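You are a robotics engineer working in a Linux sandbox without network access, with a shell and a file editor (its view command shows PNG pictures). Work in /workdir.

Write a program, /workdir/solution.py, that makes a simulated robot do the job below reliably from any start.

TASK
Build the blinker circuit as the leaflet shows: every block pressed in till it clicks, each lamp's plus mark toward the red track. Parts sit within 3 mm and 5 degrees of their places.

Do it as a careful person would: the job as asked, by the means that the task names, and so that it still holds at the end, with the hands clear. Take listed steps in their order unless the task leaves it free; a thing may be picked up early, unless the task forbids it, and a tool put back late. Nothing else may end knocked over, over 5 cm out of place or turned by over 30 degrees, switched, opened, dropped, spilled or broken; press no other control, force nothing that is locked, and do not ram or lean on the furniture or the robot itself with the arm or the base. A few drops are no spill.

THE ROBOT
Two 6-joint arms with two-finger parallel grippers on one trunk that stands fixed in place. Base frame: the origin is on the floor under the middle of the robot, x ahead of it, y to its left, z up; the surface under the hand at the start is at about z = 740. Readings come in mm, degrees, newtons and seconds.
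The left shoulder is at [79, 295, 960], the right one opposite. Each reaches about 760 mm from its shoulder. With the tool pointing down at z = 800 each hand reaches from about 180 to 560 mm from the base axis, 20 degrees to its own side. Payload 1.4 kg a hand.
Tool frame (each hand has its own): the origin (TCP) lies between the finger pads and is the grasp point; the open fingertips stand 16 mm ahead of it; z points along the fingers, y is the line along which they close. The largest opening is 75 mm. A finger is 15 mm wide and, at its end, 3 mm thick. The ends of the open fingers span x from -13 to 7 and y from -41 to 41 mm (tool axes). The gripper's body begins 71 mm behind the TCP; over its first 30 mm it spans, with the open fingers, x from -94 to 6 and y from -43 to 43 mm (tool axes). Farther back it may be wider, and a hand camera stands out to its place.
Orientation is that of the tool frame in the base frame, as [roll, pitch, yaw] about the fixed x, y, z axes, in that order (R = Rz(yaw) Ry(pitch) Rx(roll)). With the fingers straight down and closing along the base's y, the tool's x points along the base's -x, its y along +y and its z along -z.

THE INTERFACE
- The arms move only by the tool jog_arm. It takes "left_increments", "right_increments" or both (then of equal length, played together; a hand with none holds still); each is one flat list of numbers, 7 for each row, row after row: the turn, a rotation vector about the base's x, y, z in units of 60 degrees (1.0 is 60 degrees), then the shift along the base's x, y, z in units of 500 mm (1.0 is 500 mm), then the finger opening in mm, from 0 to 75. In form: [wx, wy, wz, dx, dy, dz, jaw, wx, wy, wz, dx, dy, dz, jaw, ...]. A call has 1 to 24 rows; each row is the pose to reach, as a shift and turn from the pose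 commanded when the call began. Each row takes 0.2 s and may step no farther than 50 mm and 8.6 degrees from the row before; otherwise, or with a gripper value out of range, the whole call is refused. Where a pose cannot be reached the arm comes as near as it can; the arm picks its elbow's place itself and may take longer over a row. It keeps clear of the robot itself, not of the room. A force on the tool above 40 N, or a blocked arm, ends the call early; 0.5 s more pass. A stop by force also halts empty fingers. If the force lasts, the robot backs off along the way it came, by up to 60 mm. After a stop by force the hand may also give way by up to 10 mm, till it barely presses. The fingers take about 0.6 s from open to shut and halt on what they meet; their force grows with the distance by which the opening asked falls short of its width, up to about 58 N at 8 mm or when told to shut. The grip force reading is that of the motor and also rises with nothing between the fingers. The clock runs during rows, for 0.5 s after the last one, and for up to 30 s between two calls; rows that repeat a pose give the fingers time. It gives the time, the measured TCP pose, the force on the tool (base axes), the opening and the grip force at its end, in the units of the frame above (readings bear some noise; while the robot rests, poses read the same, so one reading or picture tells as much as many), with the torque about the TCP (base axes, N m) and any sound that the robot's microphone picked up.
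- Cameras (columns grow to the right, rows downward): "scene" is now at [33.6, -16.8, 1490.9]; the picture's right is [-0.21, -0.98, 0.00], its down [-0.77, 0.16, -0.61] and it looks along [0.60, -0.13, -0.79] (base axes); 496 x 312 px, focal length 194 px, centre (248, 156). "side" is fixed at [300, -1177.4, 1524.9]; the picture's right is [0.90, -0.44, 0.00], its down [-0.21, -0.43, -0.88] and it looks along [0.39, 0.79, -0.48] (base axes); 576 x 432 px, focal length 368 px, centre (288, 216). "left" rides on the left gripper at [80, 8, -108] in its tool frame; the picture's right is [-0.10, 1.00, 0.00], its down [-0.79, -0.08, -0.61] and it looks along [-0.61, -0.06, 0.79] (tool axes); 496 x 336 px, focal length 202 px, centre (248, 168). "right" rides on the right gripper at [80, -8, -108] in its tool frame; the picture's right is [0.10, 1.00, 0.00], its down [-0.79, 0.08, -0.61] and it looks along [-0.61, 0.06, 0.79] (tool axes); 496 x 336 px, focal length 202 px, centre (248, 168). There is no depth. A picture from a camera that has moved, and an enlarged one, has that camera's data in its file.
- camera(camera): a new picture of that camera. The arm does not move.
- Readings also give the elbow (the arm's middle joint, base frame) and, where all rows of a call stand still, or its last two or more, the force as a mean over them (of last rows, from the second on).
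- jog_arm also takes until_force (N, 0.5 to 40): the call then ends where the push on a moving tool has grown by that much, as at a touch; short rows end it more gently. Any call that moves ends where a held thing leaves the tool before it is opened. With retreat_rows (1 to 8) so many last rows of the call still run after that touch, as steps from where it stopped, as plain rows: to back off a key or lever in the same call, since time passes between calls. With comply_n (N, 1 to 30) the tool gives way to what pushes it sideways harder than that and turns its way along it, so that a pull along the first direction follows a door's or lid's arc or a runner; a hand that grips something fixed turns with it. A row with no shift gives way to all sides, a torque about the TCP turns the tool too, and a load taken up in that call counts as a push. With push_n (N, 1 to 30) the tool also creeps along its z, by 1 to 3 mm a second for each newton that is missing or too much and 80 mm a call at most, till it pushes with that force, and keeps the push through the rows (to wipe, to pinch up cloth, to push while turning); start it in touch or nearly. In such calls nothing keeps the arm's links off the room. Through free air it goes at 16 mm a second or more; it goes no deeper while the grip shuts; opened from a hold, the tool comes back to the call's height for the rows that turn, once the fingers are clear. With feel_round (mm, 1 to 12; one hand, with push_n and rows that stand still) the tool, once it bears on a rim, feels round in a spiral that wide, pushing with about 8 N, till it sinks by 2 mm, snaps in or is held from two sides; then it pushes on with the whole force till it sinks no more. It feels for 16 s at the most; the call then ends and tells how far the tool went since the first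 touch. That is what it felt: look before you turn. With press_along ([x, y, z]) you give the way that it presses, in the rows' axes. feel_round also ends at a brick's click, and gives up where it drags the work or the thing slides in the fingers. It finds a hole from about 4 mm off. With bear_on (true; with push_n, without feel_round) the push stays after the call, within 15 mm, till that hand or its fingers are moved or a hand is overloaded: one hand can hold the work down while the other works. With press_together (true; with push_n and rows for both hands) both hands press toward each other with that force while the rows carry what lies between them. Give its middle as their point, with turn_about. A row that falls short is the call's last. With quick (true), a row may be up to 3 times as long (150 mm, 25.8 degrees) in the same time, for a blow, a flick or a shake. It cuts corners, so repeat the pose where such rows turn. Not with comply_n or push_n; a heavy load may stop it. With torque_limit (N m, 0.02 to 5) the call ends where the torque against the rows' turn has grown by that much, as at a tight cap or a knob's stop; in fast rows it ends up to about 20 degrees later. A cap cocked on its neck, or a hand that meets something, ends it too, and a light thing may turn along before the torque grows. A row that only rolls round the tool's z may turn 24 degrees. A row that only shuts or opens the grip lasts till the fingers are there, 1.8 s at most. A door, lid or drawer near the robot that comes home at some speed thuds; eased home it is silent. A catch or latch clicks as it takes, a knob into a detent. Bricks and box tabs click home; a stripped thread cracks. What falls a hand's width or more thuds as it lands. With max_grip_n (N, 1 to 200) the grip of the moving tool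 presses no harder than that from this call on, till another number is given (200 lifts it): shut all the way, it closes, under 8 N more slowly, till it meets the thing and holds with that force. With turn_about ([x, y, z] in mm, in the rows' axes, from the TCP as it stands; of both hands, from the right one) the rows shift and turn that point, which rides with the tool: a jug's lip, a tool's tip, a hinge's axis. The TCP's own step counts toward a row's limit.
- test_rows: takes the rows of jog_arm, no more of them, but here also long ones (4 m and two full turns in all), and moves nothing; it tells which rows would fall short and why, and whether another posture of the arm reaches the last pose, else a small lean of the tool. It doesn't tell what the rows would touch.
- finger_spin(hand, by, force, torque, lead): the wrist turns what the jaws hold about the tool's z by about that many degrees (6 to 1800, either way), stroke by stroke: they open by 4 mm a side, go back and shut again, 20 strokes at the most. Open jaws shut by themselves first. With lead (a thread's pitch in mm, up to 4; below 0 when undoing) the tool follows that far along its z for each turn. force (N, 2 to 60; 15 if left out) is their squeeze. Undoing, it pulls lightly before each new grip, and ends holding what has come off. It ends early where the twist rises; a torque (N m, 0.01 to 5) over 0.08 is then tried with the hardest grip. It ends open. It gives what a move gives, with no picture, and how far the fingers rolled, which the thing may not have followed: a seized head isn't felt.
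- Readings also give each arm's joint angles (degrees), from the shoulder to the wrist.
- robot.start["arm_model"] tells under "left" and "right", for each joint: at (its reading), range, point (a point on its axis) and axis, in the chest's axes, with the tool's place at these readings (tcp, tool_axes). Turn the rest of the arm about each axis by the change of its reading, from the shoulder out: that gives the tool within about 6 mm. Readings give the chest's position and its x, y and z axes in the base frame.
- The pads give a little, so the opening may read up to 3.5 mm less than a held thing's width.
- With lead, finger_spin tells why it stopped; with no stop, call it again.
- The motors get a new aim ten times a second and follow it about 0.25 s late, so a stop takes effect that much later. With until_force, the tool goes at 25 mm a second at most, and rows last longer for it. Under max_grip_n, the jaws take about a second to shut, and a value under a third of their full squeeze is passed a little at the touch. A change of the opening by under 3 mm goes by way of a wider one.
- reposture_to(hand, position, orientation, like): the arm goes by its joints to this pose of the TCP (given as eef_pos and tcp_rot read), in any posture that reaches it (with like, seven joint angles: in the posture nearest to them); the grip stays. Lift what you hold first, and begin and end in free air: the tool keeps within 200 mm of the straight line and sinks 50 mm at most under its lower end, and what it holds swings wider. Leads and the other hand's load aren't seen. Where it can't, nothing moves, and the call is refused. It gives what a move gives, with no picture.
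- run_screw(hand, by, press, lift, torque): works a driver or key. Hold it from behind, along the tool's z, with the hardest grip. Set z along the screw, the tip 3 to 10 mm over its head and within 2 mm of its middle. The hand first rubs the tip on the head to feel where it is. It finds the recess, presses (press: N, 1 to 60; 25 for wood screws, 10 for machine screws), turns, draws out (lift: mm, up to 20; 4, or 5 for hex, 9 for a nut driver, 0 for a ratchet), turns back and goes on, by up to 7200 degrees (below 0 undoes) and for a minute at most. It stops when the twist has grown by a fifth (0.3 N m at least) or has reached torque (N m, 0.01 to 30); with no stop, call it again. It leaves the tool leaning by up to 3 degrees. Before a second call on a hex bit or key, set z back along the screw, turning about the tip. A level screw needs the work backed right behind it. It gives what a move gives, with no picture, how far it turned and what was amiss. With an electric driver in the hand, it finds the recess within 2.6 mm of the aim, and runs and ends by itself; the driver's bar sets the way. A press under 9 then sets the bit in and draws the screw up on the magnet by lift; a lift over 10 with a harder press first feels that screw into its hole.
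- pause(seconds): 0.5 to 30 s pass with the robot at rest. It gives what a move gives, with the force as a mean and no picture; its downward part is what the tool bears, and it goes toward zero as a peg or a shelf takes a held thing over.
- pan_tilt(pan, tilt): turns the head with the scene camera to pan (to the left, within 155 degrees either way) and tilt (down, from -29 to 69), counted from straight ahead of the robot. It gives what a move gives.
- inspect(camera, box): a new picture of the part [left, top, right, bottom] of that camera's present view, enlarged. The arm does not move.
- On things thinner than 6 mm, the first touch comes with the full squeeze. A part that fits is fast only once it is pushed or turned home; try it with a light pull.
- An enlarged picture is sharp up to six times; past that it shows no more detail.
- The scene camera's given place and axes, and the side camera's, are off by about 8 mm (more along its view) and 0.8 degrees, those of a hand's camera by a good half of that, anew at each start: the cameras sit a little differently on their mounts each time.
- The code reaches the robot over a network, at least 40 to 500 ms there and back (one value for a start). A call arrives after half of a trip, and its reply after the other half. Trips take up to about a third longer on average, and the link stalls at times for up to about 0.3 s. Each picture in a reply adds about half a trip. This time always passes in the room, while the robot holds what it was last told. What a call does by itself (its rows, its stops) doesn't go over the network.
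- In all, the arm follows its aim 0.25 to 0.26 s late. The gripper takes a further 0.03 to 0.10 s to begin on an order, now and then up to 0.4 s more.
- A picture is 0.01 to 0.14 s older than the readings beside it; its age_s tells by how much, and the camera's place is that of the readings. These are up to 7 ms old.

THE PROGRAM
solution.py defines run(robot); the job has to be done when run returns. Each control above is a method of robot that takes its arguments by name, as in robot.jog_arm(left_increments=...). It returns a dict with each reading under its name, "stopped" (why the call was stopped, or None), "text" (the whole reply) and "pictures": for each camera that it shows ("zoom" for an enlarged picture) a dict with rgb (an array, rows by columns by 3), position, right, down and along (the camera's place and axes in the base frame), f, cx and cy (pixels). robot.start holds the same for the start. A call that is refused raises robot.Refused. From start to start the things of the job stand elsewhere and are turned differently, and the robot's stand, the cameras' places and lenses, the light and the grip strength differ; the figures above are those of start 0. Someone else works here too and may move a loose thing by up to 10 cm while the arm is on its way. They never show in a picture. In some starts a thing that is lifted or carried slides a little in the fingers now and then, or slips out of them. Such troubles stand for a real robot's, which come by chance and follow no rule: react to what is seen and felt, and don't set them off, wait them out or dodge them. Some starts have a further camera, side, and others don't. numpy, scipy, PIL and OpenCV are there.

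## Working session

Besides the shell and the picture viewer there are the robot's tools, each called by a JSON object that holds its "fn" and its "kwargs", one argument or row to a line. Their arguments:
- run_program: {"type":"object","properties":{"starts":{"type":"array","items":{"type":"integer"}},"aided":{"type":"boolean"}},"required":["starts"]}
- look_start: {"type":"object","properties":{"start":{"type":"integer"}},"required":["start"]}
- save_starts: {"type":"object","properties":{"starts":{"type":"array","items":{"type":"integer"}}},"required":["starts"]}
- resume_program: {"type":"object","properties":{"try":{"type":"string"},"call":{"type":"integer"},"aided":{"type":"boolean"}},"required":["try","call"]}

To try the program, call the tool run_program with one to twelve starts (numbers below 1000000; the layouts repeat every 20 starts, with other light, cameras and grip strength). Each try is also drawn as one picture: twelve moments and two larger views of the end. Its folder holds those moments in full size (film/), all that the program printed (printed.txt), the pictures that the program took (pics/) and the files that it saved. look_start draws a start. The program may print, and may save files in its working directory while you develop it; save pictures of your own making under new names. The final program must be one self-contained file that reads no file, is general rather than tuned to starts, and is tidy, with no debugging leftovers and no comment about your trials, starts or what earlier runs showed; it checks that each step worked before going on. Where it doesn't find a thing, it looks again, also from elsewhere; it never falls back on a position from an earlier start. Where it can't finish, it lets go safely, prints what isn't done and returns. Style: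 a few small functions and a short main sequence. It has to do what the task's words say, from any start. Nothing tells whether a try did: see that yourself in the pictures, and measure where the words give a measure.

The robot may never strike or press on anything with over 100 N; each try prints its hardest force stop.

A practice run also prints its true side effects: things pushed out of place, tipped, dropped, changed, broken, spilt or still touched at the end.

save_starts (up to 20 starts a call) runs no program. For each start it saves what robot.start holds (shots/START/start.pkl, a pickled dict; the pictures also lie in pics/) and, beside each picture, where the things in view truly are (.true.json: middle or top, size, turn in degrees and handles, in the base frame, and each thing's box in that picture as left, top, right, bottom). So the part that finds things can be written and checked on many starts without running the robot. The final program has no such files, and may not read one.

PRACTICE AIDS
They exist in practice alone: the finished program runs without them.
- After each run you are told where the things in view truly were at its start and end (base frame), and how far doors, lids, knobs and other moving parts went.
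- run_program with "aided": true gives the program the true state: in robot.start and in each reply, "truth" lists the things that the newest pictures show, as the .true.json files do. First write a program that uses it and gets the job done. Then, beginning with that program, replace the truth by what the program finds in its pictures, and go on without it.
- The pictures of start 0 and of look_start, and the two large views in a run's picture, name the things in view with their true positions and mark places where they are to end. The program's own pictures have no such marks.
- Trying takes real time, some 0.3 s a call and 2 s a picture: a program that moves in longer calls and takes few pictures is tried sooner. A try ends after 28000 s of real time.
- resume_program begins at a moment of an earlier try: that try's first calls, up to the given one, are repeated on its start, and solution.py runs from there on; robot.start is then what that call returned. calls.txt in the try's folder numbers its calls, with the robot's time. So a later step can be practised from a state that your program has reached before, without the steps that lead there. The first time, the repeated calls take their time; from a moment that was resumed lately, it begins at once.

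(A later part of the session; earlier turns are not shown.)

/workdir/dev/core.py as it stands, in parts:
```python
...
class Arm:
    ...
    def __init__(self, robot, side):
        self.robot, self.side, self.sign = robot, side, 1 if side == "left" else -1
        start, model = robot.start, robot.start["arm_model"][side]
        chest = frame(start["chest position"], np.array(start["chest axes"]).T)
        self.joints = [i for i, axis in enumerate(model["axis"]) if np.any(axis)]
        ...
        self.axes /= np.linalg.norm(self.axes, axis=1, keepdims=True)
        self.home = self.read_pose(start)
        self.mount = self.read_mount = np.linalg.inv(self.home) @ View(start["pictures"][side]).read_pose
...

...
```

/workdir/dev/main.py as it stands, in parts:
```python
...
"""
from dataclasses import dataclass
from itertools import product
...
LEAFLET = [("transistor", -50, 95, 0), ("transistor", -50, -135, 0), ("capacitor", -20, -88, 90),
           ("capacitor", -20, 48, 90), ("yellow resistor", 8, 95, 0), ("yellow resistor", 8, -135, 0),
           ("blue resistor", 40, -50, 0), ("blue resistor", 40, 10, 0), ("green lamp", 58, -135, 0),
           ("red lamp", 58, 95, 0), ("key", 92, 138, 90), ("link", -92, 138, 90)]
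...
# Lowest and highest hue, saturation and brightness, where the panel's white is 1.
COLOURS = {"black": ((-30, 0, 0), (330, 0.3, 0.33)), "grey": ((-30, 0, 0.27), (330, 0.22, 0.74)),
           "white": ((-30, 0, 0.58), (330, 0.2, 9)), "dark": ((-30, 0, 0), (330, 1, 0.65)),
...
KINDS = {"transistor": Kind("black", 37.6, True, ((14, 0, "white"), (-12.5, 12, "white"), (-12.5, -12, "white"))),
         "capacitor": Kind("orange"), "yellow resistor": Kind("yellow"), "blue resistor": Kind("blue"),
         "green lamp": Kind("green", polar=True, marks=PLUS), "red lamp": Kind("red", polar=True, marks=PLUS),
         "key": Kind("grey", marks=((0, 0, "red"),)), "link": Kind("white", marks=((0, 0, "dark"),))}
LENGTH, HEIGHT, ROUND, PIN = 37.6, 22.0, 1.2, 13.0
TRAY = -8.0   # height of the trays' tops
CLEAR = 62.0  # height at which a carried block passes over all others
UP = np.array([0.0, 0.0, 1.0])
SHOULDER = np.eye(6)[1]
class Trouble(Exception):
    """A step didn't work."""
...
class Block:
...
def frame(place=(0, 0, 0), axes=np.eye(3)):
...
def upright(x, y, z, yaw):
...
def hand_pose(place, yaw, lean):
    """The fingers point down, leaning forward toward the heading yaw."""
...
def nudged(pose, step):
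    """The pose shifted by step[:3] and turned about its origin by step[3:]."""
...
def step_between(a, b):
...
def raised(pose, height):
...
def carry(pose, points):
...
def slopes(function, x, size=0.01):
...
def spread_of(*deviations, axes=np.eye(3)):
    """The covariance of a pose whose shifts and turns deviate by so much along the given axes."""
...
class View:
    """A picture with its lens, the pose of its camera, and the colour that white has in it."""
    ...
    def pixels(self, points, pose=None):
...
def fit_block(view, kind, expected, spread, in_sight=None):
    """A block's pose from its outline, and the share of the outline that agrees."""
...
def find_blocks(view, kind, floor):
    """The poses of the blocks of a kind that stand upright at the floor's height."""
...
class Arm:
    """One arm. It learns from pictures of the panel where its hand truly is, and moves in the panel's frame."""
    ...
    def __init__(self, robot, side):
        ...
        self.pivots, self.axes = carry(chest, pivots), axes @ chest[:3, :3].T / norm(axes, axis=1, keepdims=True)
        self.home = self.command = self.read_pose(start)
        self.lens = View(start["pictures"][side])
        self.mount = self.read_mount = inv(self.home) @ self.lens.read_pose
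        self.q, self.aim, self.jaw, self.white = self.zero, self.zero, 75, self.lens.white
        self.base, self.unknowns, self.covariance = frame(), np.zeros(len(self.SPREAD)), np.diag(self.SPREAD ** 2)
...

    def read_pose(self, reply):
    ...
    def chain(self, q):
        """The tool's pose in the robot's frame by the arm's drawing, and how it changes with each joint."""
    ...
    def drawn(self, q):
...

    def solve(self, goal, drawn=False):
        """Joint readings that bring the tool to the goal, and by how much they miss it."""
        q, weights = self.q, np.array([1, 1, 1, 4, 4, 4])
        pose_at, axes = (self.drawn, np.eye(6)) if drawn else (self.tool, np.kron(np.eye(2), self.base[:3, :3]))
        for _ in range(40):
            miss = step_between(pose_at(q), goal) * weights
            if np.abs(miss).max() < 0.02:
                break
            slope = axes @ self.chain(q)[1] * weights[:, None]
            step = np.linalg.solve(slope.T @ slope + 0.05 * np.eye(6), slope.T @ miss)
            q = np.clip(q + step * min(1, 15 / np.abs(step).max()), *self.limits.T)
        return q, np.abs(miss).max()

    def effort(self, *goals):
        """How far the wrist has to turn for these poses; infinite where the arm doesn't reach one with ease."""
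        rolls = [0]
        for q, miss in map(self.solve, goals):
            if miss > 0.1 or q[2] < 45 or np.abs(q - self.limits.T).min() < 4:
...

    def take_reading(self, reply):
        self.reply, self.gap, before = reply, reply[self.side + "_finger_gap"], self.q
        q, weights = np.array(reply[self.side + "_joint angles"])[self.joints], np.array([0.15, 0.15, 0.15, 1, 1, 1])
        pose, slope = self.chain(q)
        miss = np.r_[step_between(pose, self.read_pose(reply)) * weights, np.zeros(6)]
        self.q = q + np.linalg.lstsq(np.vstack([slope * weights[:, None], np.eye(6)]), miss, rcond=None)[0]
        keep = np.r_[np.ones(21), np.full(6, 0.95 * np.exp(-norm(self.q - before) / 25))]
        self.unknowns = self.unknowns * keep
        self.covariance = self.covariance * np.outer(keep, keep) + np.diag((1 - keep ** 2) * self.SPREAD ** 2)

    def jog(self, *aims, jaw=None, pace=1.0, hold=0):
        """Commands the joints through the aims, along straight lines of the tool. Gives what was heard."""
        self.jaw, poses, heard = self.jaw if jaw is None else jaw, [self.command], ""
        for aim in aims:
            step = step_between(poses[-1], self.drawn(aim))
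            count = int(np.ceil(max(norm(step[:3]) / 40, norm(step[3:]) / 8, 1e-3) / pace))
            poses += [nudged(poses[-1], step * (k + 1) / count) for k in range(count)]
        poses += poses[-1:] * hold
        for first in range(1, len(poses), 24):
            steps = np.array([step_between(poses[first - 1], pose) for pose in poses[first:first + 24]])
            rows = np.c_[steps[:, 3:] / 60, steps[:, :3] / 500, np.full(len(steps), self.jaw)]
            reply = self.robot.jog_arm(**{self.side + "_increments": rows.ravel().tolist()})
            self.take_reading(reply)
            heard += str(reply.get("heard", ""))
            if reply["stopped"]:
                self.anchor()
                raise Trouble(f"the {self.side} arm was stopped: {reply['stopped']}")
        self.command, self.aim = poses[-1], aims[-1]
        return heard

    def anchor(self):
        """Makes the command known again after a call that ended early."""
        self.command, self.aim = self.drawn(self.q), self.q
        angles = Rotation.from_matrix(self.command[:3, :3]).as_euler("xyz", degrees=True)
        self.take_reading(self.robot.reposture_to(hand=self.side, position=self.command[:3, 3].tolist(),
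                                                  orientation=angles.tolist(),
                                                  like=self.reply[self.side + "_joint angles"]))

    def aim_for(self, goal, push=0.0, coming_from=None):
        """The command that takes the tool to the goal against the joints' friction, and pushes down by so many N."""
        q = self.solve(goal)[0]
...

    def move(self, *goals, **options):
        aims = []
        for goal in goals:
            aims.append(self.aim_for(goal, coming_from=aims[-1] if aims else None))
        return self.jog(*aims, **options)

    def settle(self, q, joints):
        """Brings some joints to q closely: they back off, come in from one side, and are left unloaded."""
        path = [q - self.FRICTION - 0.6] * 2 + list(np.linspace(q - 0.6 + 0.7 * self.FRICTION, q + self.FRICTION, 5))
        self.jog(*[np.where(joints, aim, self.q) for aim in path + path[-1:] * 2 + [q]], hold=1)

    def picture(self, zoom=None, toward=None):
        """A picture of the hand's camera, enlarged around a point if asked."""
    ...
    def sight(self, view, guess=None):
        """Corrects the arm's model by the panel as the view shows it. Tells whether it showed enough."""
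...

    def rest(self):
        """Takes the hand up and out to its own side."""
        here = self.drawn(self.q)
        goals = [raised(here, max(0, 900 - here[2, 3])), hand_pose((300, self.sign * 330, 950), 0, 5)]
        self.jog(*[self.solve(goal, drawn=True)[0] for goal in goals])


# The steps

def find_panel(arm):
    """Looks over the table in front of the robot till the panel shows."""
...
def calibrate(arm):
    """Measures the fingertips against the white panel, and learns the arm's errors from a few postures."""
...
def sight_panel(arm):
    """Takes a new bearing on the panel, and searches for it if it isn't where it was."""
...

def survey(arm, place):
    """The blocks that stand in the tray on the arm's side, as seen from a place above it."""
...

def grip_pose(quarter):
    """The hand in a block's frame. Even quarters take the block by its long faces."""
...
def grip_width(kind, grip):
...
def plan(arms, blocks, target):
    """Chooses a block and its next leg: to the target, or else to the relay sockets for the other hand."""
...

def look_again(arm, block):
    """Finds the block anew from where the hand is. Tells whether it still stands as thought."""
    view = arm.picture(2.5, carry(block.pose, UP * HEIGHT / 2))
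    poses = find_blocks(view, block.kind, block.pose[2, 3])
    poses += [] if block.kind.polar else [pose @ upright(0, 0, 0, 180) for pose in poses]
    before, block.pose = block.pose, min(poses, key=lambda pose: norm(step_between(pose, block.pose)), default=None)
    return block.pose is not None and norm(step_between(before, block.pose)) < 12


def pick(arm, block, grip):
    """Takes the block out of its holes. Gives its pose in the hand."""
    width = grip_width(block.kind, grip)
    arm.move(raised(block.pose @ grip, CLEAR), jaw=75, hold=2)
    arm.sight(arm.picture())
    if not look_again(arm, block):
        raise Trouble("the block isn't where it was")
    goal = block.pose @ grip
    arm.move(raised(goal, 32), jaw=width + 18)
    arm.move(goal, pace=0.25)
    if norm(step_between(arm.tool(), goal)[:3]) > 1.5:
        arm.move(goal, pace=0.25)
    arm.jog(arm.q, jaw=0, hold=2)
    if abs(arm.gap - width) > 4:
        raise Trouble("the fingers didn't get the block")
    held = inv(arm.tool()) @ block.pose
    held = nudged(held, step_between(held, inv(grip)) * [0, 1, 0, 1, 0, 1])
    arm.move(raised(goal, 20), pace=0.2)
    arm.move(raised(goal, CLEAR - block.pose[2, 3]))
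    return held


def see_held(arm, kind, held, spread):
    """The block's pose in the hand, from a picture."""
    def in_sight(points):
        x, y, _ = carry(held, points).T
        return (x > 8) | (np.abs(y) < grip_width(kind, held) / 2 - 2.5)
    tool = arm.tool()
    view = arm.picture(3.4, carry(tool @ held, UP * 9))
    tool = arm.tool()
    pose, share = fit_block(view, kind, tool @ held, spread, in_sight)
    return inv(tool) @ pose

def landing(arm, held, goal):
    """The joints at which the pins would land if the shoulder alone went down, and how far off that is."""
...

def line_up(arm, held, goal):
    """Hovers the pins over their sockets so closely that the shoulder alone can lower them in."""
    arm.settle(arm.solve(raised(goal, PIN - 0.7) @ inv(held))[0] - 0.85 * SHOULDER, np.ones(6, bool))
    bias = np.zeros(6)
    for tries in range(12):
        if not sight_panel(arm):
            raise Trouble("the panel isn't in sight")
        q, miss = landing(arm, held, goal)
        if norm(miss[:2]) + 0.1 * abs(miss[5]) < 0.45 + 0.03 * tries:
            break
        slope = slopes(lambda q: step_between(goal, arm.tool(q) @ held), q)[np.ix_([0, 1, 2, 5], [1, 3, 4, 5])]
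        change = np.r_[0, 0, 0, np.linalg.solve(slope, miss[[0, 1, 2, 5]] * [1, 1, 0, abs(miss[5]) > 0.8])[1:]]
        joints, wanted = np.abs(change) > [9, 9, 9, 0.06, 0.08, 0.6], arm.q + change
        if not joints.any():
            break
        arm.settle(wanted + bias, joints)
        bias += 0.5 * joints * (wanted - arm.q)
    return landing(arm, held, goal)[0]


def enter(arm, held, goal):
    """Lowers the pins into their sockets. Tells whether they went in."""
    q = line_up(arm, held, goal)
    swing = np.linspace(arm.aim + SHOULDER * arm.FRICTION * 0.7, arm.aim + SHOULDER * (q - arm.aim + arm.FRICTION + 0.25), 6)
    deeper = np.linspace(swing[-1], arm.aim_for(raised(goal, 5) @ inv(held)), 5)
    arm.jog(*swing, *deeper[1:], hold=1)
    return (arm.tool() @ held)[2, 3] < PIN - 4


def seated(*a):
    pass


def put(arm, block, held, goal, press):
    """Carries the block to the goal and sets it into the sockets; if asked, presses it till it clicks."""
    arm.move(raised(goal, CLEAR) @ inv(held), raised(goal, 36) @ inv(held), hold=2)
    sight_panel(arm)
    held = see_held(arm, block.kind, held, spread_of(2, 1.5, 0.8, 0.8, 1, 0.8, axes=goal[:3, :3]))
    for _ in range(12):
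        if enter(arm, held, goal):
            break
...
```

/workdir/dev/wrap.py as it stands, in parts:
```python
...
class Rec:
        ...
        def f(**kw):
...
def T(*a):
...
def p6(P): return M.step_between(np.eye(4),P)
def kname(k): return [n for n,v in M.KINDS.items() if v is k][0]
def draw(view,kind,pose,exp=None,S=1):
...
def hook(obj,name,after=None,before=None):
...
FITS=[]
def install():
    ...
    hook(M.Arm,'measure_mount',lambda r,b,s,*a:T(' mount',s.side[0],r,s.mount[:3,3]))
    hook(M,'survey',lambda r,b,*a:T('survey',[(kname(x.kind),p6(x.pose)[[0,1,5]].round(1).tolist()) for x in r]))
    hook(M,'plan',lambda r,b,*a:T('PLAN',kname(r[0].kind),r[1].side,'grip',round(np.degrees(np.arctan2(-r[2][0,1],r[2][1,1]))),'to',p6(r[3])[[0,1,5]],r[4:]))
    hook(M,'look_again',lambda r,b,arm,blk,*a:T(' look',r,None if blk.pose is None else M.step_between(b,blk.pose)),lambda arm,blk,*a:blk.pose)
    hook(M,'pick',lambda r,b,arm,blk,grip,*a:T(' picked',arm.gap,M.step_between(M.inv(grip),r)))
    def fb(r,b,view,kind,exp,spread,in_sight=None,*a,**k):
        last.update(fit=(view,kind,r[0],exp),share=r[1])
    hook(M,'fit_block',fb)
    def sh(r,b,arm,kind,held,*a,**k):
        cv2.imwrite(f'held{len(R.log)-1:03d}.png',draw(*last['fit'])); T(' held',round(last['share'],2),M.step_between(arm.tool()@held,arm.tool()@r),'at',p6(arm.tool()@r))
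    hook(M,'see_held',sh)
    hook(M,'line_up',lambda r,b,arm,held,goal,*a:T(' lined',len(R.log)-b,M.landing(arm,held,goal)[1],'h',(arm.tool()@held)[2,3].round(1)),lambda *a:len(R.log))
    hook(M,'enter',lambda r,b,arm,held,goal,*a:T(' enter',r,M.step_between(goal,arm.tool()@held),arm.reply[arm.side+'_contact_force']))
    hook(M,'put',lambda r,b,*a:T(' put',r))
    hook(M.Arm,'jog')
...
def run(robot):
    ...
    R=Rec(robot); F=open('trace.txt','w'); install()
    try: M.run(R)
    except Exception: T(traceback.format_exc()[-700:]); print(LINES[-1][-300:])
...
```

```bash
cd /workdir; python3 - <<'E'
s=open('dev/main.py').read()
def rep(a,b):
    global s
    assert s.count(a)==1,(s.count(a),a)
    s=s.replace(a,b)
def between(a,b,new):
    global s
    i=s.index(a); j=s.index(b,i) if b else len(s); s=s[:i]+new+s[j:]
rep('"grey": ((-30, 0, 0.27), (330, 0.22, 0.74))','"grey": ((-30, 0, 0.17), (330, 0.3, 0.74))')
rep("self.q, self.aim, self.jaw, self.white = self.zero, self.zero, 75, self.lens.white",
    "self.q, self.aim, self.jaw, self.white, self.heard = self.zero, self.zero, 75, self.lens.white, \"\"")
between("    def solve(self, goal","    def effort",'''    def solve(self, goal, drawn=False):
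        """Joint readings that bring the tool to the goal, and by how much they miss it."""
        pose_at, axes = (self.drawn, np.eye(6)) if drawn else (self.tool, np.kron(np.eye(2), self.base[:3, :3]))
        weights, found = np.array([1, 1, 1, 4, 4, 4]), []
        for roll in (self.q[5], 80, -80):
            q = np.r_[self.q[:5], roll]
            for _ in range(30):
                miss = step_between(pose_at(q), goal) * weights
                if np.abs(miss).max() < 0.02:
                    return q, 0
                slope = axes @ self.chain(q)[1] * weights[:, None]
                step = np.linalg.solve(slope.T @ slope + 0.05 * np.eye(6), slope.T @ miss)
                q = np.clip(q + step * min(1, 15 / np.abs(step).max()), *(self.limits + [2, -2]).T)
            found.append((q, np.abs(miss).max()))
        return min(found, key=lambda pair: pair[1])

''')
between("    def take_reading","    def aim_for",'''    def take_reading(self, reply):
        self.reply, self.gap, before = reply, reply[self.side + "_finger_gap"], self.q
        self.heard += str(reply.get("heard", ""))
        self.q = np.array(reply[self.side + "_joint angles"])[self.joints]
        self.q = self.solve(self.read_pose(reply), drawn=True)[0]
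        keep = np.r_[np.ones(21), np.full(6, 0.95 * np.exp(-norm(self.q - before) / 25))]
        self.unknowns = self.unknowns * keep
        self.covariance = self.covariance * np.outer(keep, keep) + np.diag((1 - keep ** 2) * self.SPREAD ** 2)

    def path(self, a, b, pace):
        """Poses between two sets of joints: the tool goes straight, and turns as the joints would turn it."""
        start, end = self.drawn(a)[:3, 3], self.drawn(b)[:3, 3]
        turning = max(norm(self.chain(q)[1][3:] @ (b - a)) for q in np.linspace(a, b, 4))
        count = int(np.ceil(max(norm(end - start) / 40, turning / 8, 1e-3) / pace))
        return [frame(start + t * (end - start), self.drawn(a + t * (b - a))[:3, :3])
                for t in np.arange(1, count + 1) / count]

    def jog(self, *aims, jaw=None, pace=1.0, hold=0):
        """Commands the joints through the aims, and keeps the last one for so many more rows."""
        self.jaw, poses = self.jaw if jaw is None else jaw, [self.drawn(self.aim)]
        for a, b in zip((self.aim, *aims), aims):
            poses += self.path(a, b, pace)
        poses += poses[-1:] * hold
        for first in range(1, len(poses), 24):
            steps = np.array([step_between(poses[first - 1], pose) for pose in poses[first:first + 24]])
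            rows = np.c_[steps[:, 3:] / 60, steps[:, :3] / 500, np.full(len(steps), self.jaw)]
            reply = self.robot.jog_arm(**{self.side + "_increments": rows.ravel().tolist()})
            self.take_reading(reply)
            if reply["stopped"] or "out of reach" in reply["text"]:
                self.anchor()
                raise Trouble(f"the {self.side} arm was stopped: {reply['stopped'] or 'out of reach'}")
        self.aim = aims[-1]

    def anchor(self):
        """Makes the command known again after a call that ended early."""
        self.aim, pose = self.q, self.drawn(self.q)
        angles = Rotation.from_matrix(pose[:3, :3]).as_euler("xyz", degrees=True)
        with suppress(self.robot.Refused):
            self.take_reading(self.robot.reposture_to(hand=self.side, position=pose[:3, 3].tolist(),
                                                      orientation=angles.tolist(),
                                                      like=self.reply[self.side + "_joint angles"]))

''')
rep("self.home = self.command = self.read_pose(start)","self.home = self.read_pose(start)")
rep("from dataclasses import","from contextlib import suppress\nfrom dataclasses import")
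between("    def move(self","    def picture",'''    def move(self, *goals, **options):
        aims = []
        for goal in goals:
            aims.append(self.aim_for(goal, coming_from=aims[-1] if aims else None))
        self.jog(*aims, **options)

    def settle(self, change):
        """Turns some joints by a small change. They are shaken as they go, which takes their friction away."""
        shakes = [self.q + change + (change != 0) * size * (-1) ** k for k, size in enumerate(np.linspace(2.2, 1, 12))]
        self.jog(*shakes, self.q + change, hold=1)

''')
between("    def rest(self)","# The steps",'''    def rest(self):
        """Takes the hand up and out to its own side."""
        here, away = self.drawn(self.q), hand_pose((300, self.sign * 330, 950), 0, 5)
        if norm(here[:3, 3] - away[:3, 3]) > 40:
            self.jog(*[self.solve(goal, drawn=True)[0] for goal in (raised(here, max(0, 900 - here[2, 3])), away)])


''')
between("def survey","def grip_pose",'''def survey(arm, place, blocks):
    """Looks from a place at the tray on the arm's side, and adds the blocks that stand there to those known."""
    arm.move(hand_pose((place[0], arm.sign * place[1], 130), 0, -5), jaw=75, hold=2)
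    sight_panel(arm)
    view = arm.picture(1.7, np.array([place[0] + 25, arm.sign * place[1], TRAY]))
    for kind in KINDS.values():
        for pose in find_blocks(view, kind, TRAY):
            if abs(pose[1, 3]) > 180 and all(norm((pose - b.pose)[:3, 3]) > 15 for b in blocks if b.kind is kind):
                blocks.append(Block(kind, pose))


def gather(arms, blocks, kind, count):
    """The loose blocks of a kind. Where fewer than count are known, looks for them from several places."""
    for place, arm in product(LOOKOUTS, arms):
        if sum(block.kind is kind for block in blocks) >= count:
            break
        make_room(arms, arm)
        survey(arm, place, blocks)
    if not any(block.kind is kind for block in blocks):
        raise Trouble("the block wasn't found")
    return [block for block in blocks if block.kind is kind]


def make_room(arms, arm):
    for other in arms:
        if other is not arm:
            other.rest()


''')
rep("CLEAR = 62.0 ","LOOKOUTS = [(-35, 268), (20, 240), (-80, 300), (0, 340), (-70, 220)]  # places over a tray to look from\nCLEAR = 62.0 ")
between("def look_again","def landing",'''def look_again(arm, block):
    """Finds the block anew from where the hand is. Tells whether it still stands as thought."""
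    view = arm.picture(2.5, carry(block.pose, UP * HEIGHT / 2))
    poses = find_blocks(view, block.kind, block.pose[2, 3])
    poses += [] if block.kind.polar else [pose @ upright(0, 0, 0, 180) for pose in poses]
    poses = [pose for pose in poses if norm(step_between(pose, block.pose)) < 12]
    pose, share = fit_block(view, block.kind, (poses + [block.pose])[0], spread_of(3, 3, 0.01, 0.01, 0.01, 3))
    block.pose = pose if share > 0.55 else (poses + [block.pose])[0]
    return share > 0.55 or bool(poses)


def pick(arm, block, grip):
    """Takes the block out of its holes. Gives its pose in the hand."""
    width, goal = grip_width(block.kind, grip), block.pose @ grip
    arm.move(raised(goal, 32), jaw=width + 18)
    arm.move(goal, pace=0.25)
    if norm(step_between(arm.tool(), goal)[:3]) > 1.5:
        arm.move(goal, pace=0.25)
    arm.jog(arm.q, jaw=0, hold=2)
    if abs(arm.gap - width) > 4:
        raise Trouble("the fingers didn't get the block")
    held = inv(arm.tool()) @ block.pose
    held = nudged(held, step_between(held, inv(grip)) * [0, 1, 0, 1, 0, 1])
    arm.move(raised(goal, 20), pace=0.2)
    arm.move(raised(goal, CLEAR - block.pose[2, 3]))
    return held


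def see_held(arm, kind, held, touching):
    """The block's pose in the hand, from a picture: either in the air, or with the pins touching the panel."""
    def fit(guess, *deviations):
        def in_sight(points):
            x, y, _ = carry(guess, points).T
            return (x > 8) | (np.abs(y) < grip_width(kind, guess) / 2 - 2.5)
        return fit_block(view, kind, tool @ guess, spread_of(*deviations), in_sight)

    if abs(arm.gap - grip_width(kind, held)) > 4:
        raise Trouble("the block has left the fingers")
    sight_panel(arm)
    view = arm.picture(3.4, carry(arm.tool() @ held, UP * 9))
    tool = arm.tool()
    if touching:
        height = carry(tool @ held, [(-9.5, 0, -PIN), (9.5, 0, -PIN)])[:, 2].min()
        return inv(tool) @ fit(inv(tool) @ raised(tool @ held, -height), 3, 3, 0.15, 1, 1, 1)[0]
    pose, share = fit(held, 2, 2, 0.8, 1, 1, 0.8)
    for x, z, pitch in product((-5, 0, 5), (-4, 0, 4, 8), (-12, 0, 12)) if share < 0.7 else ():
        other, other_share = fit(nudged(held, np.array([x, 0, z, 0, pitch, 0])), 3, 3, 3, 6, 6, 1)
        if other_share > share + 0.08:
            pose, share = other, other_share - 0.08
    return inv(tool) @ pose


''')
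between("def line_up",None,'''def line_up(arm, held, goal):
    """Hovers the pins over their sockets so closely that the shoulder alone can lower them in."""
    arm.move(arm.tool(arm.solve(raised(goal, PIN - 0.7) @ inv(held))[0] - SHOULDER), pace=0.2, hold=1)
    sag = np.array([0, 0, 0, 0.1, 0, 0])
    for tries in range(12):
        if not sight_panel(arm):
            raise Trouble("the panel isn't in sight")
        q, miss = landing(arm, held, goal)
        slope = slopes(lambda q: step_between(goal, arm.tool(q) @ held), q)[np.ix_([0, 1, 2, 5], [1, 3, 4, 5])]
        change = np.r_[0, 0, 0, np.linalg.solve(slope, miss[[0, 1, 2, 5]] * [1, 1, 0, abs(miss[5]) > 0.8])[1:]]
        joints, wanted = np.abs(change) > [9, 9, 9, 0.06, 0.08, 0.6], arm.q + change
        if norm(miss[:2]) + 0.1 * abs(miss[5]) < 0.45 + 0.03 * tries or not joints.any():
            break
        arm.settle(joints * (change - sag))
        sag += 0.4 * joints * (arm.q - wanted)
    return landing(arm, held, goal)[0]


def enter(arm, held, goal):
    """Lowers the pins into their sockets. Tells whether they went in."""
    shoulder = line_up(arm, held, goal)[1] + arm.FRICTION[1] + 0.25
    swing = np.linspace(arm.q + SHOULDER * arm.FRICTION * 0.7, arm.q + SHOULDER * (shoulder - arm.q[1]), 6)
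    deeper = np.linspace(swing[-1], arm.aim_for(raised(goal, 5) @ inv(held)), 5)
    arm.jog(*swing, *deeper[1:], hold=1)
    return (arm.tool() @ held)[2, 3] < PIN - 4


def press(arm, held, goal, till_click):
    """Presses the block down, lightly or till it clicks. Tells whether it has got there."""
    start = arm.q
    for push in (5, 10, 15, 20) if till_click else (2,):
        if "snap" not in arm.heard:
            arm.jog(arm.aim_for(goal @ inv(held), push, start), pace=0.1, hold=1)
    return "snap" in arm.heard or not till_click and (arm.tool() @ held)[2, 3] < 3


def insert(arm, block, held, goal, till_click):
    """Carries the block to the goal and sets it into the sockets, feeling its way anew after each miss."""
    arm.move(raised(goal, CLEAR) @ inv(held))
    for tries in range(15):
        arm.move(raised(goal, 36) @ inv(held), hold=2 * (tries % 3 == 0))
        if tries % 3 == 0:
            held = see_held(arm, block.kind, held, touching=False)
        arm.heard = ""
        if not enter(arm, held, goal):
            held = see_held(arm, block.kind, held, touching=True)
        elif press(arm, held, goal, till_click):
            block.pose = goal
            return
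        arm.move(raised(goal, 20) @ inv(held), pace=0.2)
    raise Trouble("the block didn't go into its sockets")


def let_go(arm):
    arm.jog(arm.q, hold=1)
    arm.jog(arm.aim, jaw=min(75, arm.gap + 14), hold=1)
    arm.move(raised(arm.tool(), 25), pace=0.3)
    arm.move(raised(arm.tool(), CLEAR - 25))


def transfer(arm, block, grip, goal, till_click):
    """Takes the block to the goal. If that fails, it is set down where it came from."""
    try:
        insert(arm, block, pick(arm, block, grip), goal, till_click)
    except Trouble:
        if arm.jaw == 0 and arm.gap > 10:
            home = block.pose @ grip
            arm.move(raised(arm.tool(), max(0, home[2, 3] + CLEAR - arm.tool()[2, 3])), raised(home, CLEAR))
            arm.move(raised(home, 18), home, pace=0.15)
        raise
    finally:
        let_go(arm)


def install(arms, blocks, name, target, count):
    """Gets one of the count blocks of this name that are left to click in at the target. Tells whether it did."""
    for _ in range(7):
        try:
            block, arm, grip, goal, last = plan(arms, gather(arms, blocks, KINDS[name], count), target)
            make_room(arms, arm)
            arm.move(raised(block.pose @ grip, CLEAR), jaw=75, hold=2)
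            arm.sight(arm.picture())
            if not look_again(arm, block):
                blocks.remove(block)
                raise Trouble("the block isn't where it was")
            transfer(arm, block, grip, goal, last)
            if last:
                blocks.remove(block)
                return True
        except Trouble as trouble:
            print(f"{name}: {trouble}")
    return False


def run(robot):
    arms, blocks, steps = [Arm(robot, side) for side in ("left", "right")], [], list(LEAFLET)
    try:
        for arm in arms:
            make_room(arms, arm)
            find_panel(arm)
            calibrate(arm)
            survey(arm, LOOKOUTS[0], blocks)
        while steps:
            name, x, y, yaw = steps[0]
            if not install(arms, blocks, name, upright(x, y, 0, yaw), sum(step[0] == name for step in steps)):
                break
            steps.pop(0)
    except (Trouble, robot.Refused) as trouble:
        print(trouble)
    for arm in arms:
        with suppress(Trouble, robot.Refused):
            arm.rest()
    print("Not done: " + ", ".join(step[0] for step in steps) if steps else "All blocks have clicked in.")
''')
open('dev/main.py','w').write(s)

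w=open('dev/wrap.py').read()
w=w.replace("hook(M,'survey',lambda r,b,*a:T('survey',[(kname(x.kind),p6(x.pose)[[0,1,5]].round(1).tolist()) for x in r]))","hook(M,'survey',lambda r,b,arm,pl,bl:T('survey',len(bl),[(kname(x.kind)[:4],*p6(x.pose)[[0,1,5]].round().astype(int).tolist()) for x in bl[b:]]),lambda arm,pl,bl:len(bl))")
w=w.replace("T(' look',r,None","T(' look',r,round(last['share'],2),None")
w=w.replace("hook(M,'put',lambda r,b,*a:T(' put',r))","hook(M,'press',lambda r,b,arm,held,goal,*a:T(' press',r,M.step_between(goal,arm.tool()@held),arm.reply[arm.side+'_contact_force'])); hook(M,'insert'); hook(M,'gather'); hook(M,'install',lambda r,b,*a:T('DONE' if r else 'FAILED',a[2]))")
w=w.replace("last.update(fit=(view,kind,r[0],exp),share=r[1])","last.update(fit=(view,kind,r[0],exp),share=r[1]); FITS.append((r[0],exp,r[1]))")
w=w.replace("""cv2.imwrite(f'held{len(R.log)-1:03d}.png',draw(*last['fit'])); T(' held',round(last['share'],2),""","""P=arm.tool()@r; f=min(FITS[b:],key=lambda f:M.norm(f[0]-P)); cv2.imwrite(f'held{len(R.log)-1:03d}.png',draw(last['fit'][0],kind,P,FITS[b][1])); T(' held',k.get('touching'),round(FITS[b][2],2),round(f[2],2),""")
w=w.replace("hook(M,'see_held',sh)","hook(M,'see_held',sh,lambda *a,**k:len(FITS))")
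w=w.replace("    try: M.run(R)","    import extra; extra.before(R)\n    try: M.run(R)")
open('dev/wrap.py','w').write(w)
E
cat > dev/extra.py <<'E'
import pickle, copy, cv2
import numpy as np
VIEWS=[]; ATT=[]
def before(R):
    p=R.start['pictures'].get('scene')
    if p is None or not LEAF: return
    import main as M
    v=M.View(p); u=v.pixels(np.array([[x,y,z] for x,z in((600,745),(760,960)) for y in(-330,260)],float))
    box=np.r_[u.min(0).clip(0),np.minimum(u.max(0),v.rgb.shape[1::-1])].astype(int).tolist()
    try: cv2.imwrite('leaflet.png',R.inspect(camera='scene',box=box)['pictures']['zoom']['rgb'][...,::-1])
    except Exception as e: pass
LEAF=True
def install(M,W):
    def keep(r,b,view,kind,floor,*a,**k):
        if not VIEWS or VIEWS[-1][2] is not view: VIEWS.append(('find',len(W.R.log)-1,view,W.kname(kind),floor))
    W.hook(M,'find_blocks',keep)
    def keep2(r,b,view,kind,exp,spread,in_sight=None,*a,**k):
        if in_sight and VIEWS[-1][2] is not view: VIEWS.append(('held',len(W.R.log)-1,view,W.kname(kind),exp,r[0]))
    W.hook(M,'fit_block',keep2)
    def lu(r,b,arm,held,goal,*a):
        ATT.append(dict(i=len(W.R.log)-1,side=arm.side,land=arm.tool(r),hover=arm.tool(),held=held,goal=goal,q=r,calls=len(W.R.log)-b))
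    W.hook(M,'line_up',lu,lambda *a:len(W.R.log))
    def en(r,b,arm,held,goal,*a): ATT[-1].update(ok=r,end=arm.tool(),qend=arm.q.copy())
    W.hook(M,'enter',en)
def save(): pickle.dump(VIEWS,open('views.pkl','wb')); pickle.dump(ATT,open('att.pkl','wb'))
E
printf "import sys; sys.path.insert(0,'/workdir/dev')\nfrom wrap import run\n" > solution.py
cat > dev/dry.py <<'E'
"kinematic dry run of path(): checks row limits"
import sys,pickle; sys.path.insert(0,'/workdir/dev')
from main import *
class R: start=pickle.load(open('/workdir/runs/019_start21/log.pkl','rb'))[0][2]
a=Arm(R,'left'); rng=np.random.default_rng(0); m=np.zeros(2); import time; t=time.time()
for i in range(100):
    qs=[a.solve(hand_pose((rng.uniform(330,500),rng.uniform(0,300),850),rng.uniform(-120,120),20),drawn=True)[0] for _ in range(2)]
    P=[a.drawn(qs[0])]+a.path(*qs,1)
    S=np.array([step_between(p,q) for p,q in zip(P,P[1:])]); m=np.maximum(m,[norm(S[:,:3],axis=1).max(),norm(S[:,3:],axis=1).max()])
print(m,time.time()-t)
E
python3 dev/dry.py
```

```text
[39.75450201  7.96702729] 1.219914197921753
```

{"fn": "run_program", "kwargs": {
  "starts": [23,24],
  "aided": true
}}

```text
start 23: the program ran to its end; ended at 43 s after 33 calls; force stops 0; side effects: none; picture: runs/021_start23/film.png
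truly, at the start (base frame, mm): transistor block middle [496.0, 215.0, 774.0], turned -90.0 degrees; transistor block middle [336.0, -321.0, 774.0], turned 0.0 degrees; capacitor block middle [336.0, 215.0, 776.0], turned -90.0 degrees; capacitor block middle [496.0, -321.0, 776.0], turned -90.0 degrees; yellow resistor block middle [416.0, -255.0, 773.0], turned -90.0 degrees; yellow resistor block middle [336.0, 281.0, 773.0], turned 0.0 degrees; blue resistor block middle [416.0, 281.0, 773.0], turned -90.0 degrees; blue resistor block middle [496.0, -255.0, 773.0], turned 0.0 degrees; red lamp block middle [416.0, -321.0, 776.0], turned -90.0 degrees; green lamp block middle [416.0, 215.0, 776.0], turned 0.0 degrees; key block middle [336.0, -255.0, 774.0], turned -90.0 degrees; bridge block middle [496.0, 281.0, 770.0], turned -90.0 degrees; socket panel middle [426.0, -20.0, 762.0], turned -90.0 degrees; blue work board middle [416.0, -20.0, 753.0], turned -90.0 degrees; red banana plug middle [520.0, 360.0, 746.0], turned 94.0 degrees; red banana plug middle [520.0, 400.0, 746.0], turned 117.0 degrees
truly, at the end (base frame, mm): transistor block middle [496.0, 215.0, 774.0], turned -90.0 degrees; transistor block middle [336.0, -321.0, 774.0], turned 0.0 degrees; capacitor block middle [336.0, 215.0, 776.0], turned -90.0 degrees; capacitor block middle [496.0, -321.0, 776.0], turned -90.0 degrees; yellow resistor block middle [416.0, -255.0, 773.0], turned -90.0 degrees; yellow resistor block middle [336.0, 281.0, 773.0], turned 0.0 degrees; blue resistor block middle [416.0, 281.0, 773.0], turned -90.0 degrees; blue resistor block middle [496.0, -255.0, 773.0], turned 0.0 degrees; red lamp block middle [416.0, -321.0, 776.0], turned -90.0 degrees; green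 lamp block middle [416.0, 215.0, 776.0], turned 0.0 degrees; key block middle [336.0, -255.0, 774.0], turned -90.0 degrees; bridge block middle [496.0, 281.0, 770.0], turned -90.0 degrees; knurled nut middle [519.0, -445.0, 757.0], turned 180.0 degrees; red banana plug middle [520.0, 400.0, 746.0], turned 117.0 degrees; yellow banana plug middle [520.0, 424.0, 746.0], turned -95.0 degrees; yellow banana plug middle [520.0, 464.0, 746.0], turned 91.0 degrees
the right fingertips weren't seen
Not done: transistor, transistor, capacitor, capacitor, yellow resistor, yellow resistor, blue resistor, blue resistor, green lamp, red lamp, key, link
snaps 0 misses 0 troubles 0

start 24: the program ran to its end; ended at 919 s after 744 calls; force stops 0; side effects: none; picture: runs/021_start24/film.png
truly, at the start (base frame, mm): transistor block middle [496.0, 215.0, 774.0], turned -90.0 degrees; transistor block middle [336.0, -321.0, 774.0], turned 0.0 degrees; capacitor block middle [336.0, 215.0, 776.0], turned -90.0 degrees; capacitor block middle [496.0, -321.0, 776.0], turned -90.0 degrees; yellow resistor block middle [416.0, -255.0, 773.0], turned -90.0 degrees; yellow resistor block middle [336.0, 281.0, 773.0], turned 0.0 degrees; blue resistor block middle [416.0, 281.0, 773.0], turned -90.0 degrees; blue resistor block middle [496.0, -255.0, 773.0], turned 0.0 degrees; red lamp block middle [416.0, -321.0, 776.0], turned -90.0 degrees; green lamp block middle [416.0, 215.0, 776.0], turned 0.0 degrees; key block middle [336.0, -255.0, 774.0], turned -90.0 degrees; bridge block middle [496.0, 281.0, 770.0], turned -90.0 degrees; socket panel middle [426.0, -20.0, 762.0], turned -90.0 degrees; blue work board middle [416.0, -20.0, 753.0], turned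 -90.0 degrees; red banana plug middle [520.0, 360.0, 746.0], turned 94.0 degrees; red banana plug middle [520.0, 400.0, 746.0], turned 117.0 degrees
truly, at the end (base frame, mm): transistor block middle [376.0, 75.0, 782.0], turned -90.0 degrees; transistor block middle [375.0, -155.0, 782.0], turned -90.0 degrees; capacitor block middle [406.0, 28.0, 784.0], turned -90.0 degrees; capacitor block middle [406.0, -108.0, 784.0], turned -90.0 degrees; yellow resistor block middle [433.0, -155.0, 781.0], turned -89.0 degrees; yellow resistor block middle [434.0, 75.0, 781.0], turned -90.0 degrees; blue resistor block middle [466.0, -10.0, 781.0], turned -90.0 degrees; blue resistor block middle [466.0, -70.0, 781.0], turned 90.0 degrees; red lamp block middle [484.0, 75.0, 784.0], turned -90.0 degrees; green lamp block middle [483.0, -155.0, 784.0], turned -90.0 degrees; key block middle [325.0, -258.0, 775.0], turned -106.0 degrees; bridge block middle [496.0, 281.0, 770.0], turned -90.0 degrees; red banana plug middle [520.0, 400.0, 746.0], turned 117.0 degrees; knurled nut middle [519.0, -445.0, 757.0], turned 180.0 degrees; yellow banana plug middle [520.0, 424.0, 746.0], turned -95.0 degrees; yellow banana plug middle [520.0, 464.0, 746.0], turned 91.0 degrees
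key: the block didn't go into its sockets
key: the fingers didn't get the block
key: the block isn't where it was
key: the block wasn't found
key: the block wasn't found
key: the block wasn't found
key: the block wasn't found
Not done: key, link
snaps 10 misses 18 troubles 6
```

```bash
cd /workdir; cat > dev/sum.py <<'E'
import sys,re,glob
for d in sum([sorted(glob.glob(f'runs/{a}*')) for a in sys.argv[1:]],[]):
    print('==',d); line=''
    for l in open(d+'/trace.txt'):
        m=re.match(r' *(\d+) +(\d+) +(\S+) ?(.*)',l)
        if not m: continue
        i,t,w,r=m.groups(); f=r.split()
        if w=='PLAN':
            if line: print(line)
            line=f'{i} {t}s '+re.sub(r' resistor| lamp|to \[.*|grip ','',r)+('' if 'True' in r else 'RELAY ')
        elif w=='look': line+=f'L{f[1]}{"" if f[0]=="True" else "!"} '
        elif w=='held': line+=f'{"c" if f[0]=="True" else "h"}{f[1]}'+('' if f[1]==f[2] else '>'+f[2])+' '
        elif w=='lined': line+=f'n{int(f[0])//2}'
        elif w in('enter',): line+='+ ' if f[0]=='True' else '- '
        elif w=='press': line+='P ' if f[0]=='True' else 'NOPRESS '
        elif w in('TROUBLE','FAILED','Traceback') or w=='!!' and 'snap' not in r: line+=f'[{i} {w} {r[:110]}] '
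        elif w=='survey': line+=f'survey{f[0]} '
        elif w=='sight' and f[1]=='False': line+='s! '
    print(line)
E
python3 dev/sum.py 021
```

```text
== runs/021_start23
survey6 
== runs/021_start24
survey6 survey12 
37 43s transistor left 0 L0.56 h0.91 n3+ P 
63 76s transistor right 0 L0.62 h0.88 n2+ P 
87 108s capacitor right 0 L0.53 h0.79 n3+ P 
112 140s capacitor left 180 L0.64 h0.82 n4+ P 
140 179s yellow left 0 s! L0.47 h0.75 n3+ P 
166 216s yellow right 0 L0.68 h0.93 n3+ P 
192 249s blue right 180 s! L0.64 h0.98 n3- c0.71 n2- c0.83 n3+ P 
237 308s blue left 180 s! L0.46 h0.83 n2+ P 
261 339s green left 180 RELAY L0.43 h0.67>0.84 n4- c0.74 n2+ P 
296 384s green right 0 L0.75 h0.89 n5+ P 
326 428s red right 90 RELAY L0.24 h0.8 n2+ P 
349 459s red left 0 L0.76 h0.83 n3+ P 
375 495s key right 0 RELAY L0.61 h0.68>0.84 n3- c0.73 n2- c0.67 n2- c0.56 h0.72 n3- c0.74 n3- c0.72 n3- c0.74 h0.79 n2- c0.73 n5- c0.7 n4- c0.67 h0.7>0.92 n3- c0.54 n3- c0.49 n2- c0.49 h0.7 n4- c0.59 n3- c0.59 n3- c0.64 [561 TROUBLE in insert : the block didn't go into its sockets] 
567 746s key right 0 RELAY L0.35 [574 TROUBLE in pick : the fingers didn't get the block] 
580 761s key right 0 RELAY L0.27! survey1 survey1 survey1 survey1 survey1 survey1 survey1 survey1 survey1 survey1 [623 TROUBLE in gather : the block wasn't found] survey1 survey1 survey1 survey1 survey1 survey1 survey1 survey1 survey1 survey1 [663 TROUBLE in gather : the block wasn't found] survey1 survey2 survey2 survey2 survey2 survey2 survey2 survey2 survey2 survey2 [703 TROUBLE in gather : the block wasn't found] survey2 survey2 survey2 survey2 survey2 survey2 survey2 survey2 survey2 survey2 [743 TROUBLE in gather : the block wasn't found] [743 FAILED key] 
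```

```bash
cd /workdir; cd runs/021_start24; grep -E "held|enter|picked|lined" trace.txt | awk '$1>375 && $1<470' | cut -c1-150; cd ../..; python3 mont.py pics/m.png 3 1.1 $(ls runs/021_start24/held3[89]*.png runs/021_start24/held4[0-3]*.png | head -6)
```

```text
385   510  picked 18.0 [-0.07  0.   -0.86  0.    0.07 -0.  ]
389   514  held False 0.68 0.84 [  0.99  -1.42  -2.04 -12.65  -4.16  -1.71] at [-94.09 136.89  33.1  -13.35   6.94  88.02]
395   524  lined 6 [ -0.07  -0.09 -12.3    0.12   0.57  -0.11] h 13.0
396   527  enter False [ 0.4   0.51 11.88  0.15 -0.22 -0.26] [0.9, 0.1, 5.5]
398   527  held True 0.73 0.73 [-0.5  -1.26  1.3   1.67  1.87  1.4 ] at [-92.35 137.15  13.03   2.64  -0.19  91.19]
404   535  lined 4 [ -0.13   0.   -12.3   -0.25   0.4   -0.06] h 24.1
405   538  enter False [ 0.12  0.37 12.74  0.39 -0.34  0.09] [-3.3, -5.8, 2.9]
407   538  held True 0.67 0.67 [-0.19  0.08  0.18  0.74  0.55  0.53] at [-92.11 138.57  13.06   0.88  -0.75  90.6 ]
413   546  lined 4 [  0.02  -0.04 -12.3   -0.17   0.36  -0.1 ] h 24.3
414   549  enter False [ 0.62  0.71 12.87  0.32 -0.37  0.08] [-1.7, -1.9, 2.6]
416   549  held True 0.56 0.56 [-0.06  0.19 -0.15 -0.06  0.02  0.17] at [-91.95 138.75  13.02  -0.16  -0.48  90.25]
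420   552  held False 0.72 0.72 [ 0.47 -0.72  0.4  -0.32 -1.13 -0.21] at [-94.33 134.65  31.56  -1.26   0.26  89.79]
426   562  lined 6 [ -0.04  -0.09 -12.3    0.31   0.4   -0.12] h 21.8
427   564  enter False [ 0.58  0.59 12.89  0.07 -0.2  -0.01] [0.3, 0.2, 6.1]
429   564  held True 0.74 0.74 [-0.5   0.53 -0.3   0.18  1.14  0.31] at [-92.03 139.18  13.     0.85   0.46  90.24]
437   576  lined 6 [ -0.27   0.08 -12.3    0.04   0.36  -0.06] h 24.4
438   579  enter False [ 1.2   0.53 12.76  0.19 -0.36 -0.02] [0.5, 0.7, 6.1]
440   579  held True 0.72 0.72 [-0.01 -0.34  0.15 -0.21  0.2  -0.02] at [-91.68 138.26  13.03  -0.2   -0.14  90.05]
448   591  lined 6 [ -0.44   0.04 -12.3   -0.24   0.46  -0.04] h 24.1
449   594  enter False [ 0.36  0.67 12.77  0.34 -0.32 -0.07] [-5.9, -7.7, 3.5]
451   594  held True 0.74 0.74 [-0.   -0.1   0.08  0.07  0.18 -0.01] at [-91.52 138.27  13.06   0.11  -0.42  89.93]
455   597  held False 0.79 0.79 [ 0.43 -0.67  0.14 -0.98 -0.94 -0.22] at [-92.65 132.65  31.71  -2.09   0.74  89.51]
459   602  lined 4 [ -0.31   0.05 -12.3    0.21   1.11   0.17] h 23.0
460   605  enter False [-0.15 -0.04 13.23  0.33 -0.45  0.01] [-5.9, -5.7, 3.5]
462   605  held True 0.73 0.73 [-0.45  0.74 -0.34  0.4   0.9   0.29] at [-92.64 138.45  13.05   0.85  -0.27  90.31]
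```

View /workdir/pics/m.png

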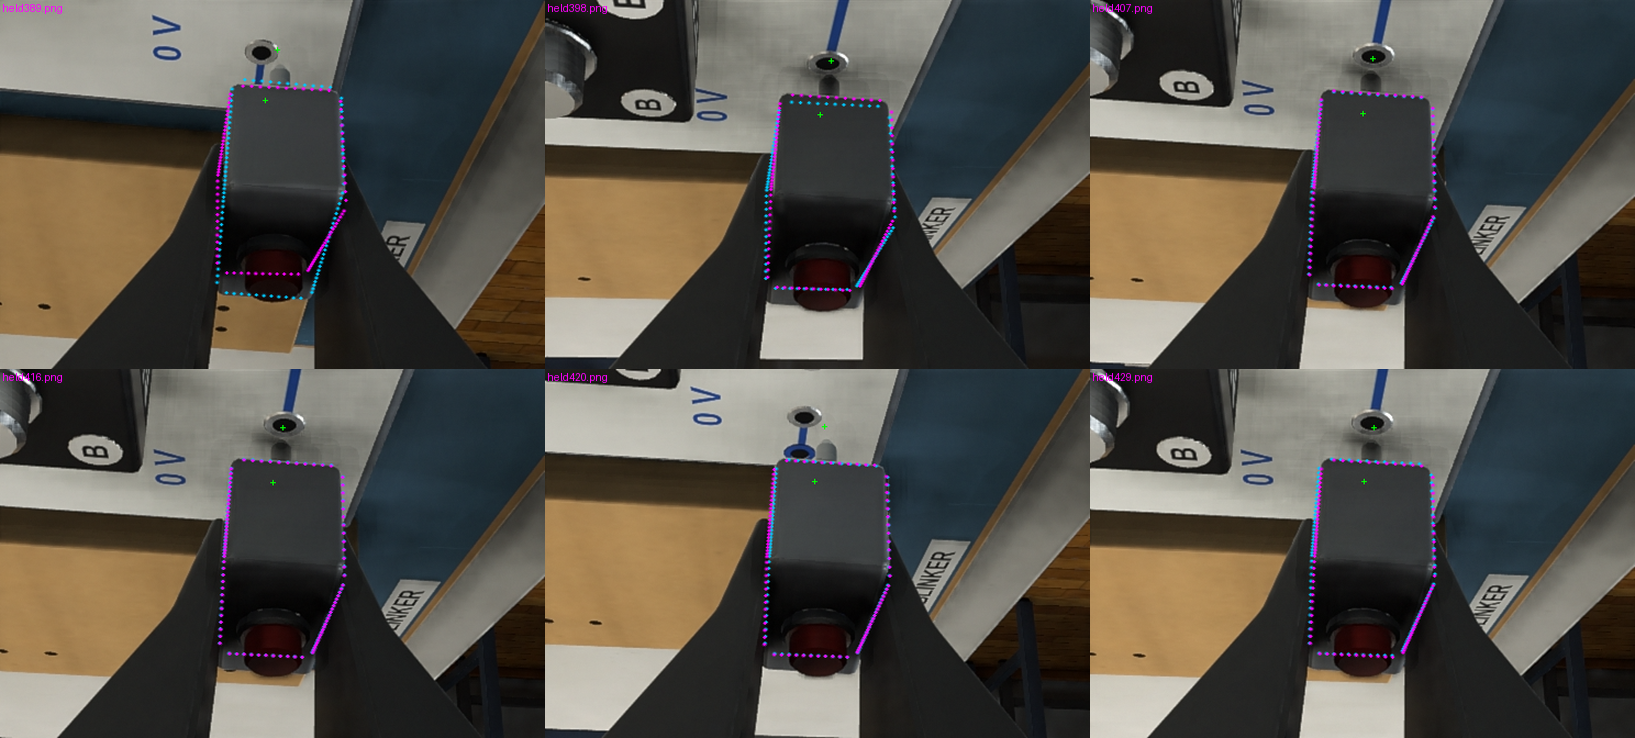

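```bash
cd /workdir; cat runs/021_start23/trace.txt | cut -c1-140; cat > dev/t9.py <<'E'
import sys,pickle; sys.path.insert(0,'/workdir/dev')
from main import *
log=pickle.load(open(sys.argv[1]+'/log.pkl','rb'))
ims=[r['pictures']['zoom']['rgb'] for n,k,r in log if n=='inspect' and k['camera']==sys.argv[2]][:5]
ims.append(np.max(ims,0)); ims+=[ims[0]*0]*(-len(ims)%3)
cv2.imwrite('pics/m.png',np.vstack([np.hstack(ims[k:k+3]) for k in range(0,len(ims),3)])[...,::-1])
E
python3 dev/t9.py runs/021_start23 right
```

```text
  4     4  sight l True 226 [ 0.13  0.05  0.44  2.9   1.82 -0.01] [204. 205. 198.]
  4     4  locate l True 226 [-422.15   40.18 -770.      0.      0.     -3.38]
 10    12  mount l True [  75.64    6.34 -108.29]
 12    15  sight l True 223 [ 2.48  5.2  -1.28  0.32 -0.01  0.08] [221. 223. 216.]
 14    19  sight l True 249 [-2.62 -1.55  0.35  1.04  0.28 -0.02] [206. 207. 200.]
 16    21  sight l True 204 [-1.71  0.84 -0.56 -0.2  -0.06  0.26] [231. 231. 223.]
 18    23  sight l True 211 [ 1.06 -1.08 -0.35 -0.28 -0.33 -0.03] [223. 224. 215.]
 19    23 survey 6 [('tran', 71, 235, -1), ('capa', -90, 235, 89), ('yell', -90, 302, 90), ('blue', -10, 302, 179), ('gree', -10, 235, 90), 
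 22    28  sight r True 246 [ -0.23  -0.1  -13.89   0.95   0.81   0.  ] [201. 205. 196.]
 22    28  locate r True 246 [-420.72   19.44 -770.     -0.     -0.      0.18]
 28    35  mount r False [  79.65   -8.23 -106.68]
 30    37  mount r False [  79.65   -8.23 -106.68]
 32    40  mount r False [  79.65   -8.23 -106.68]
```

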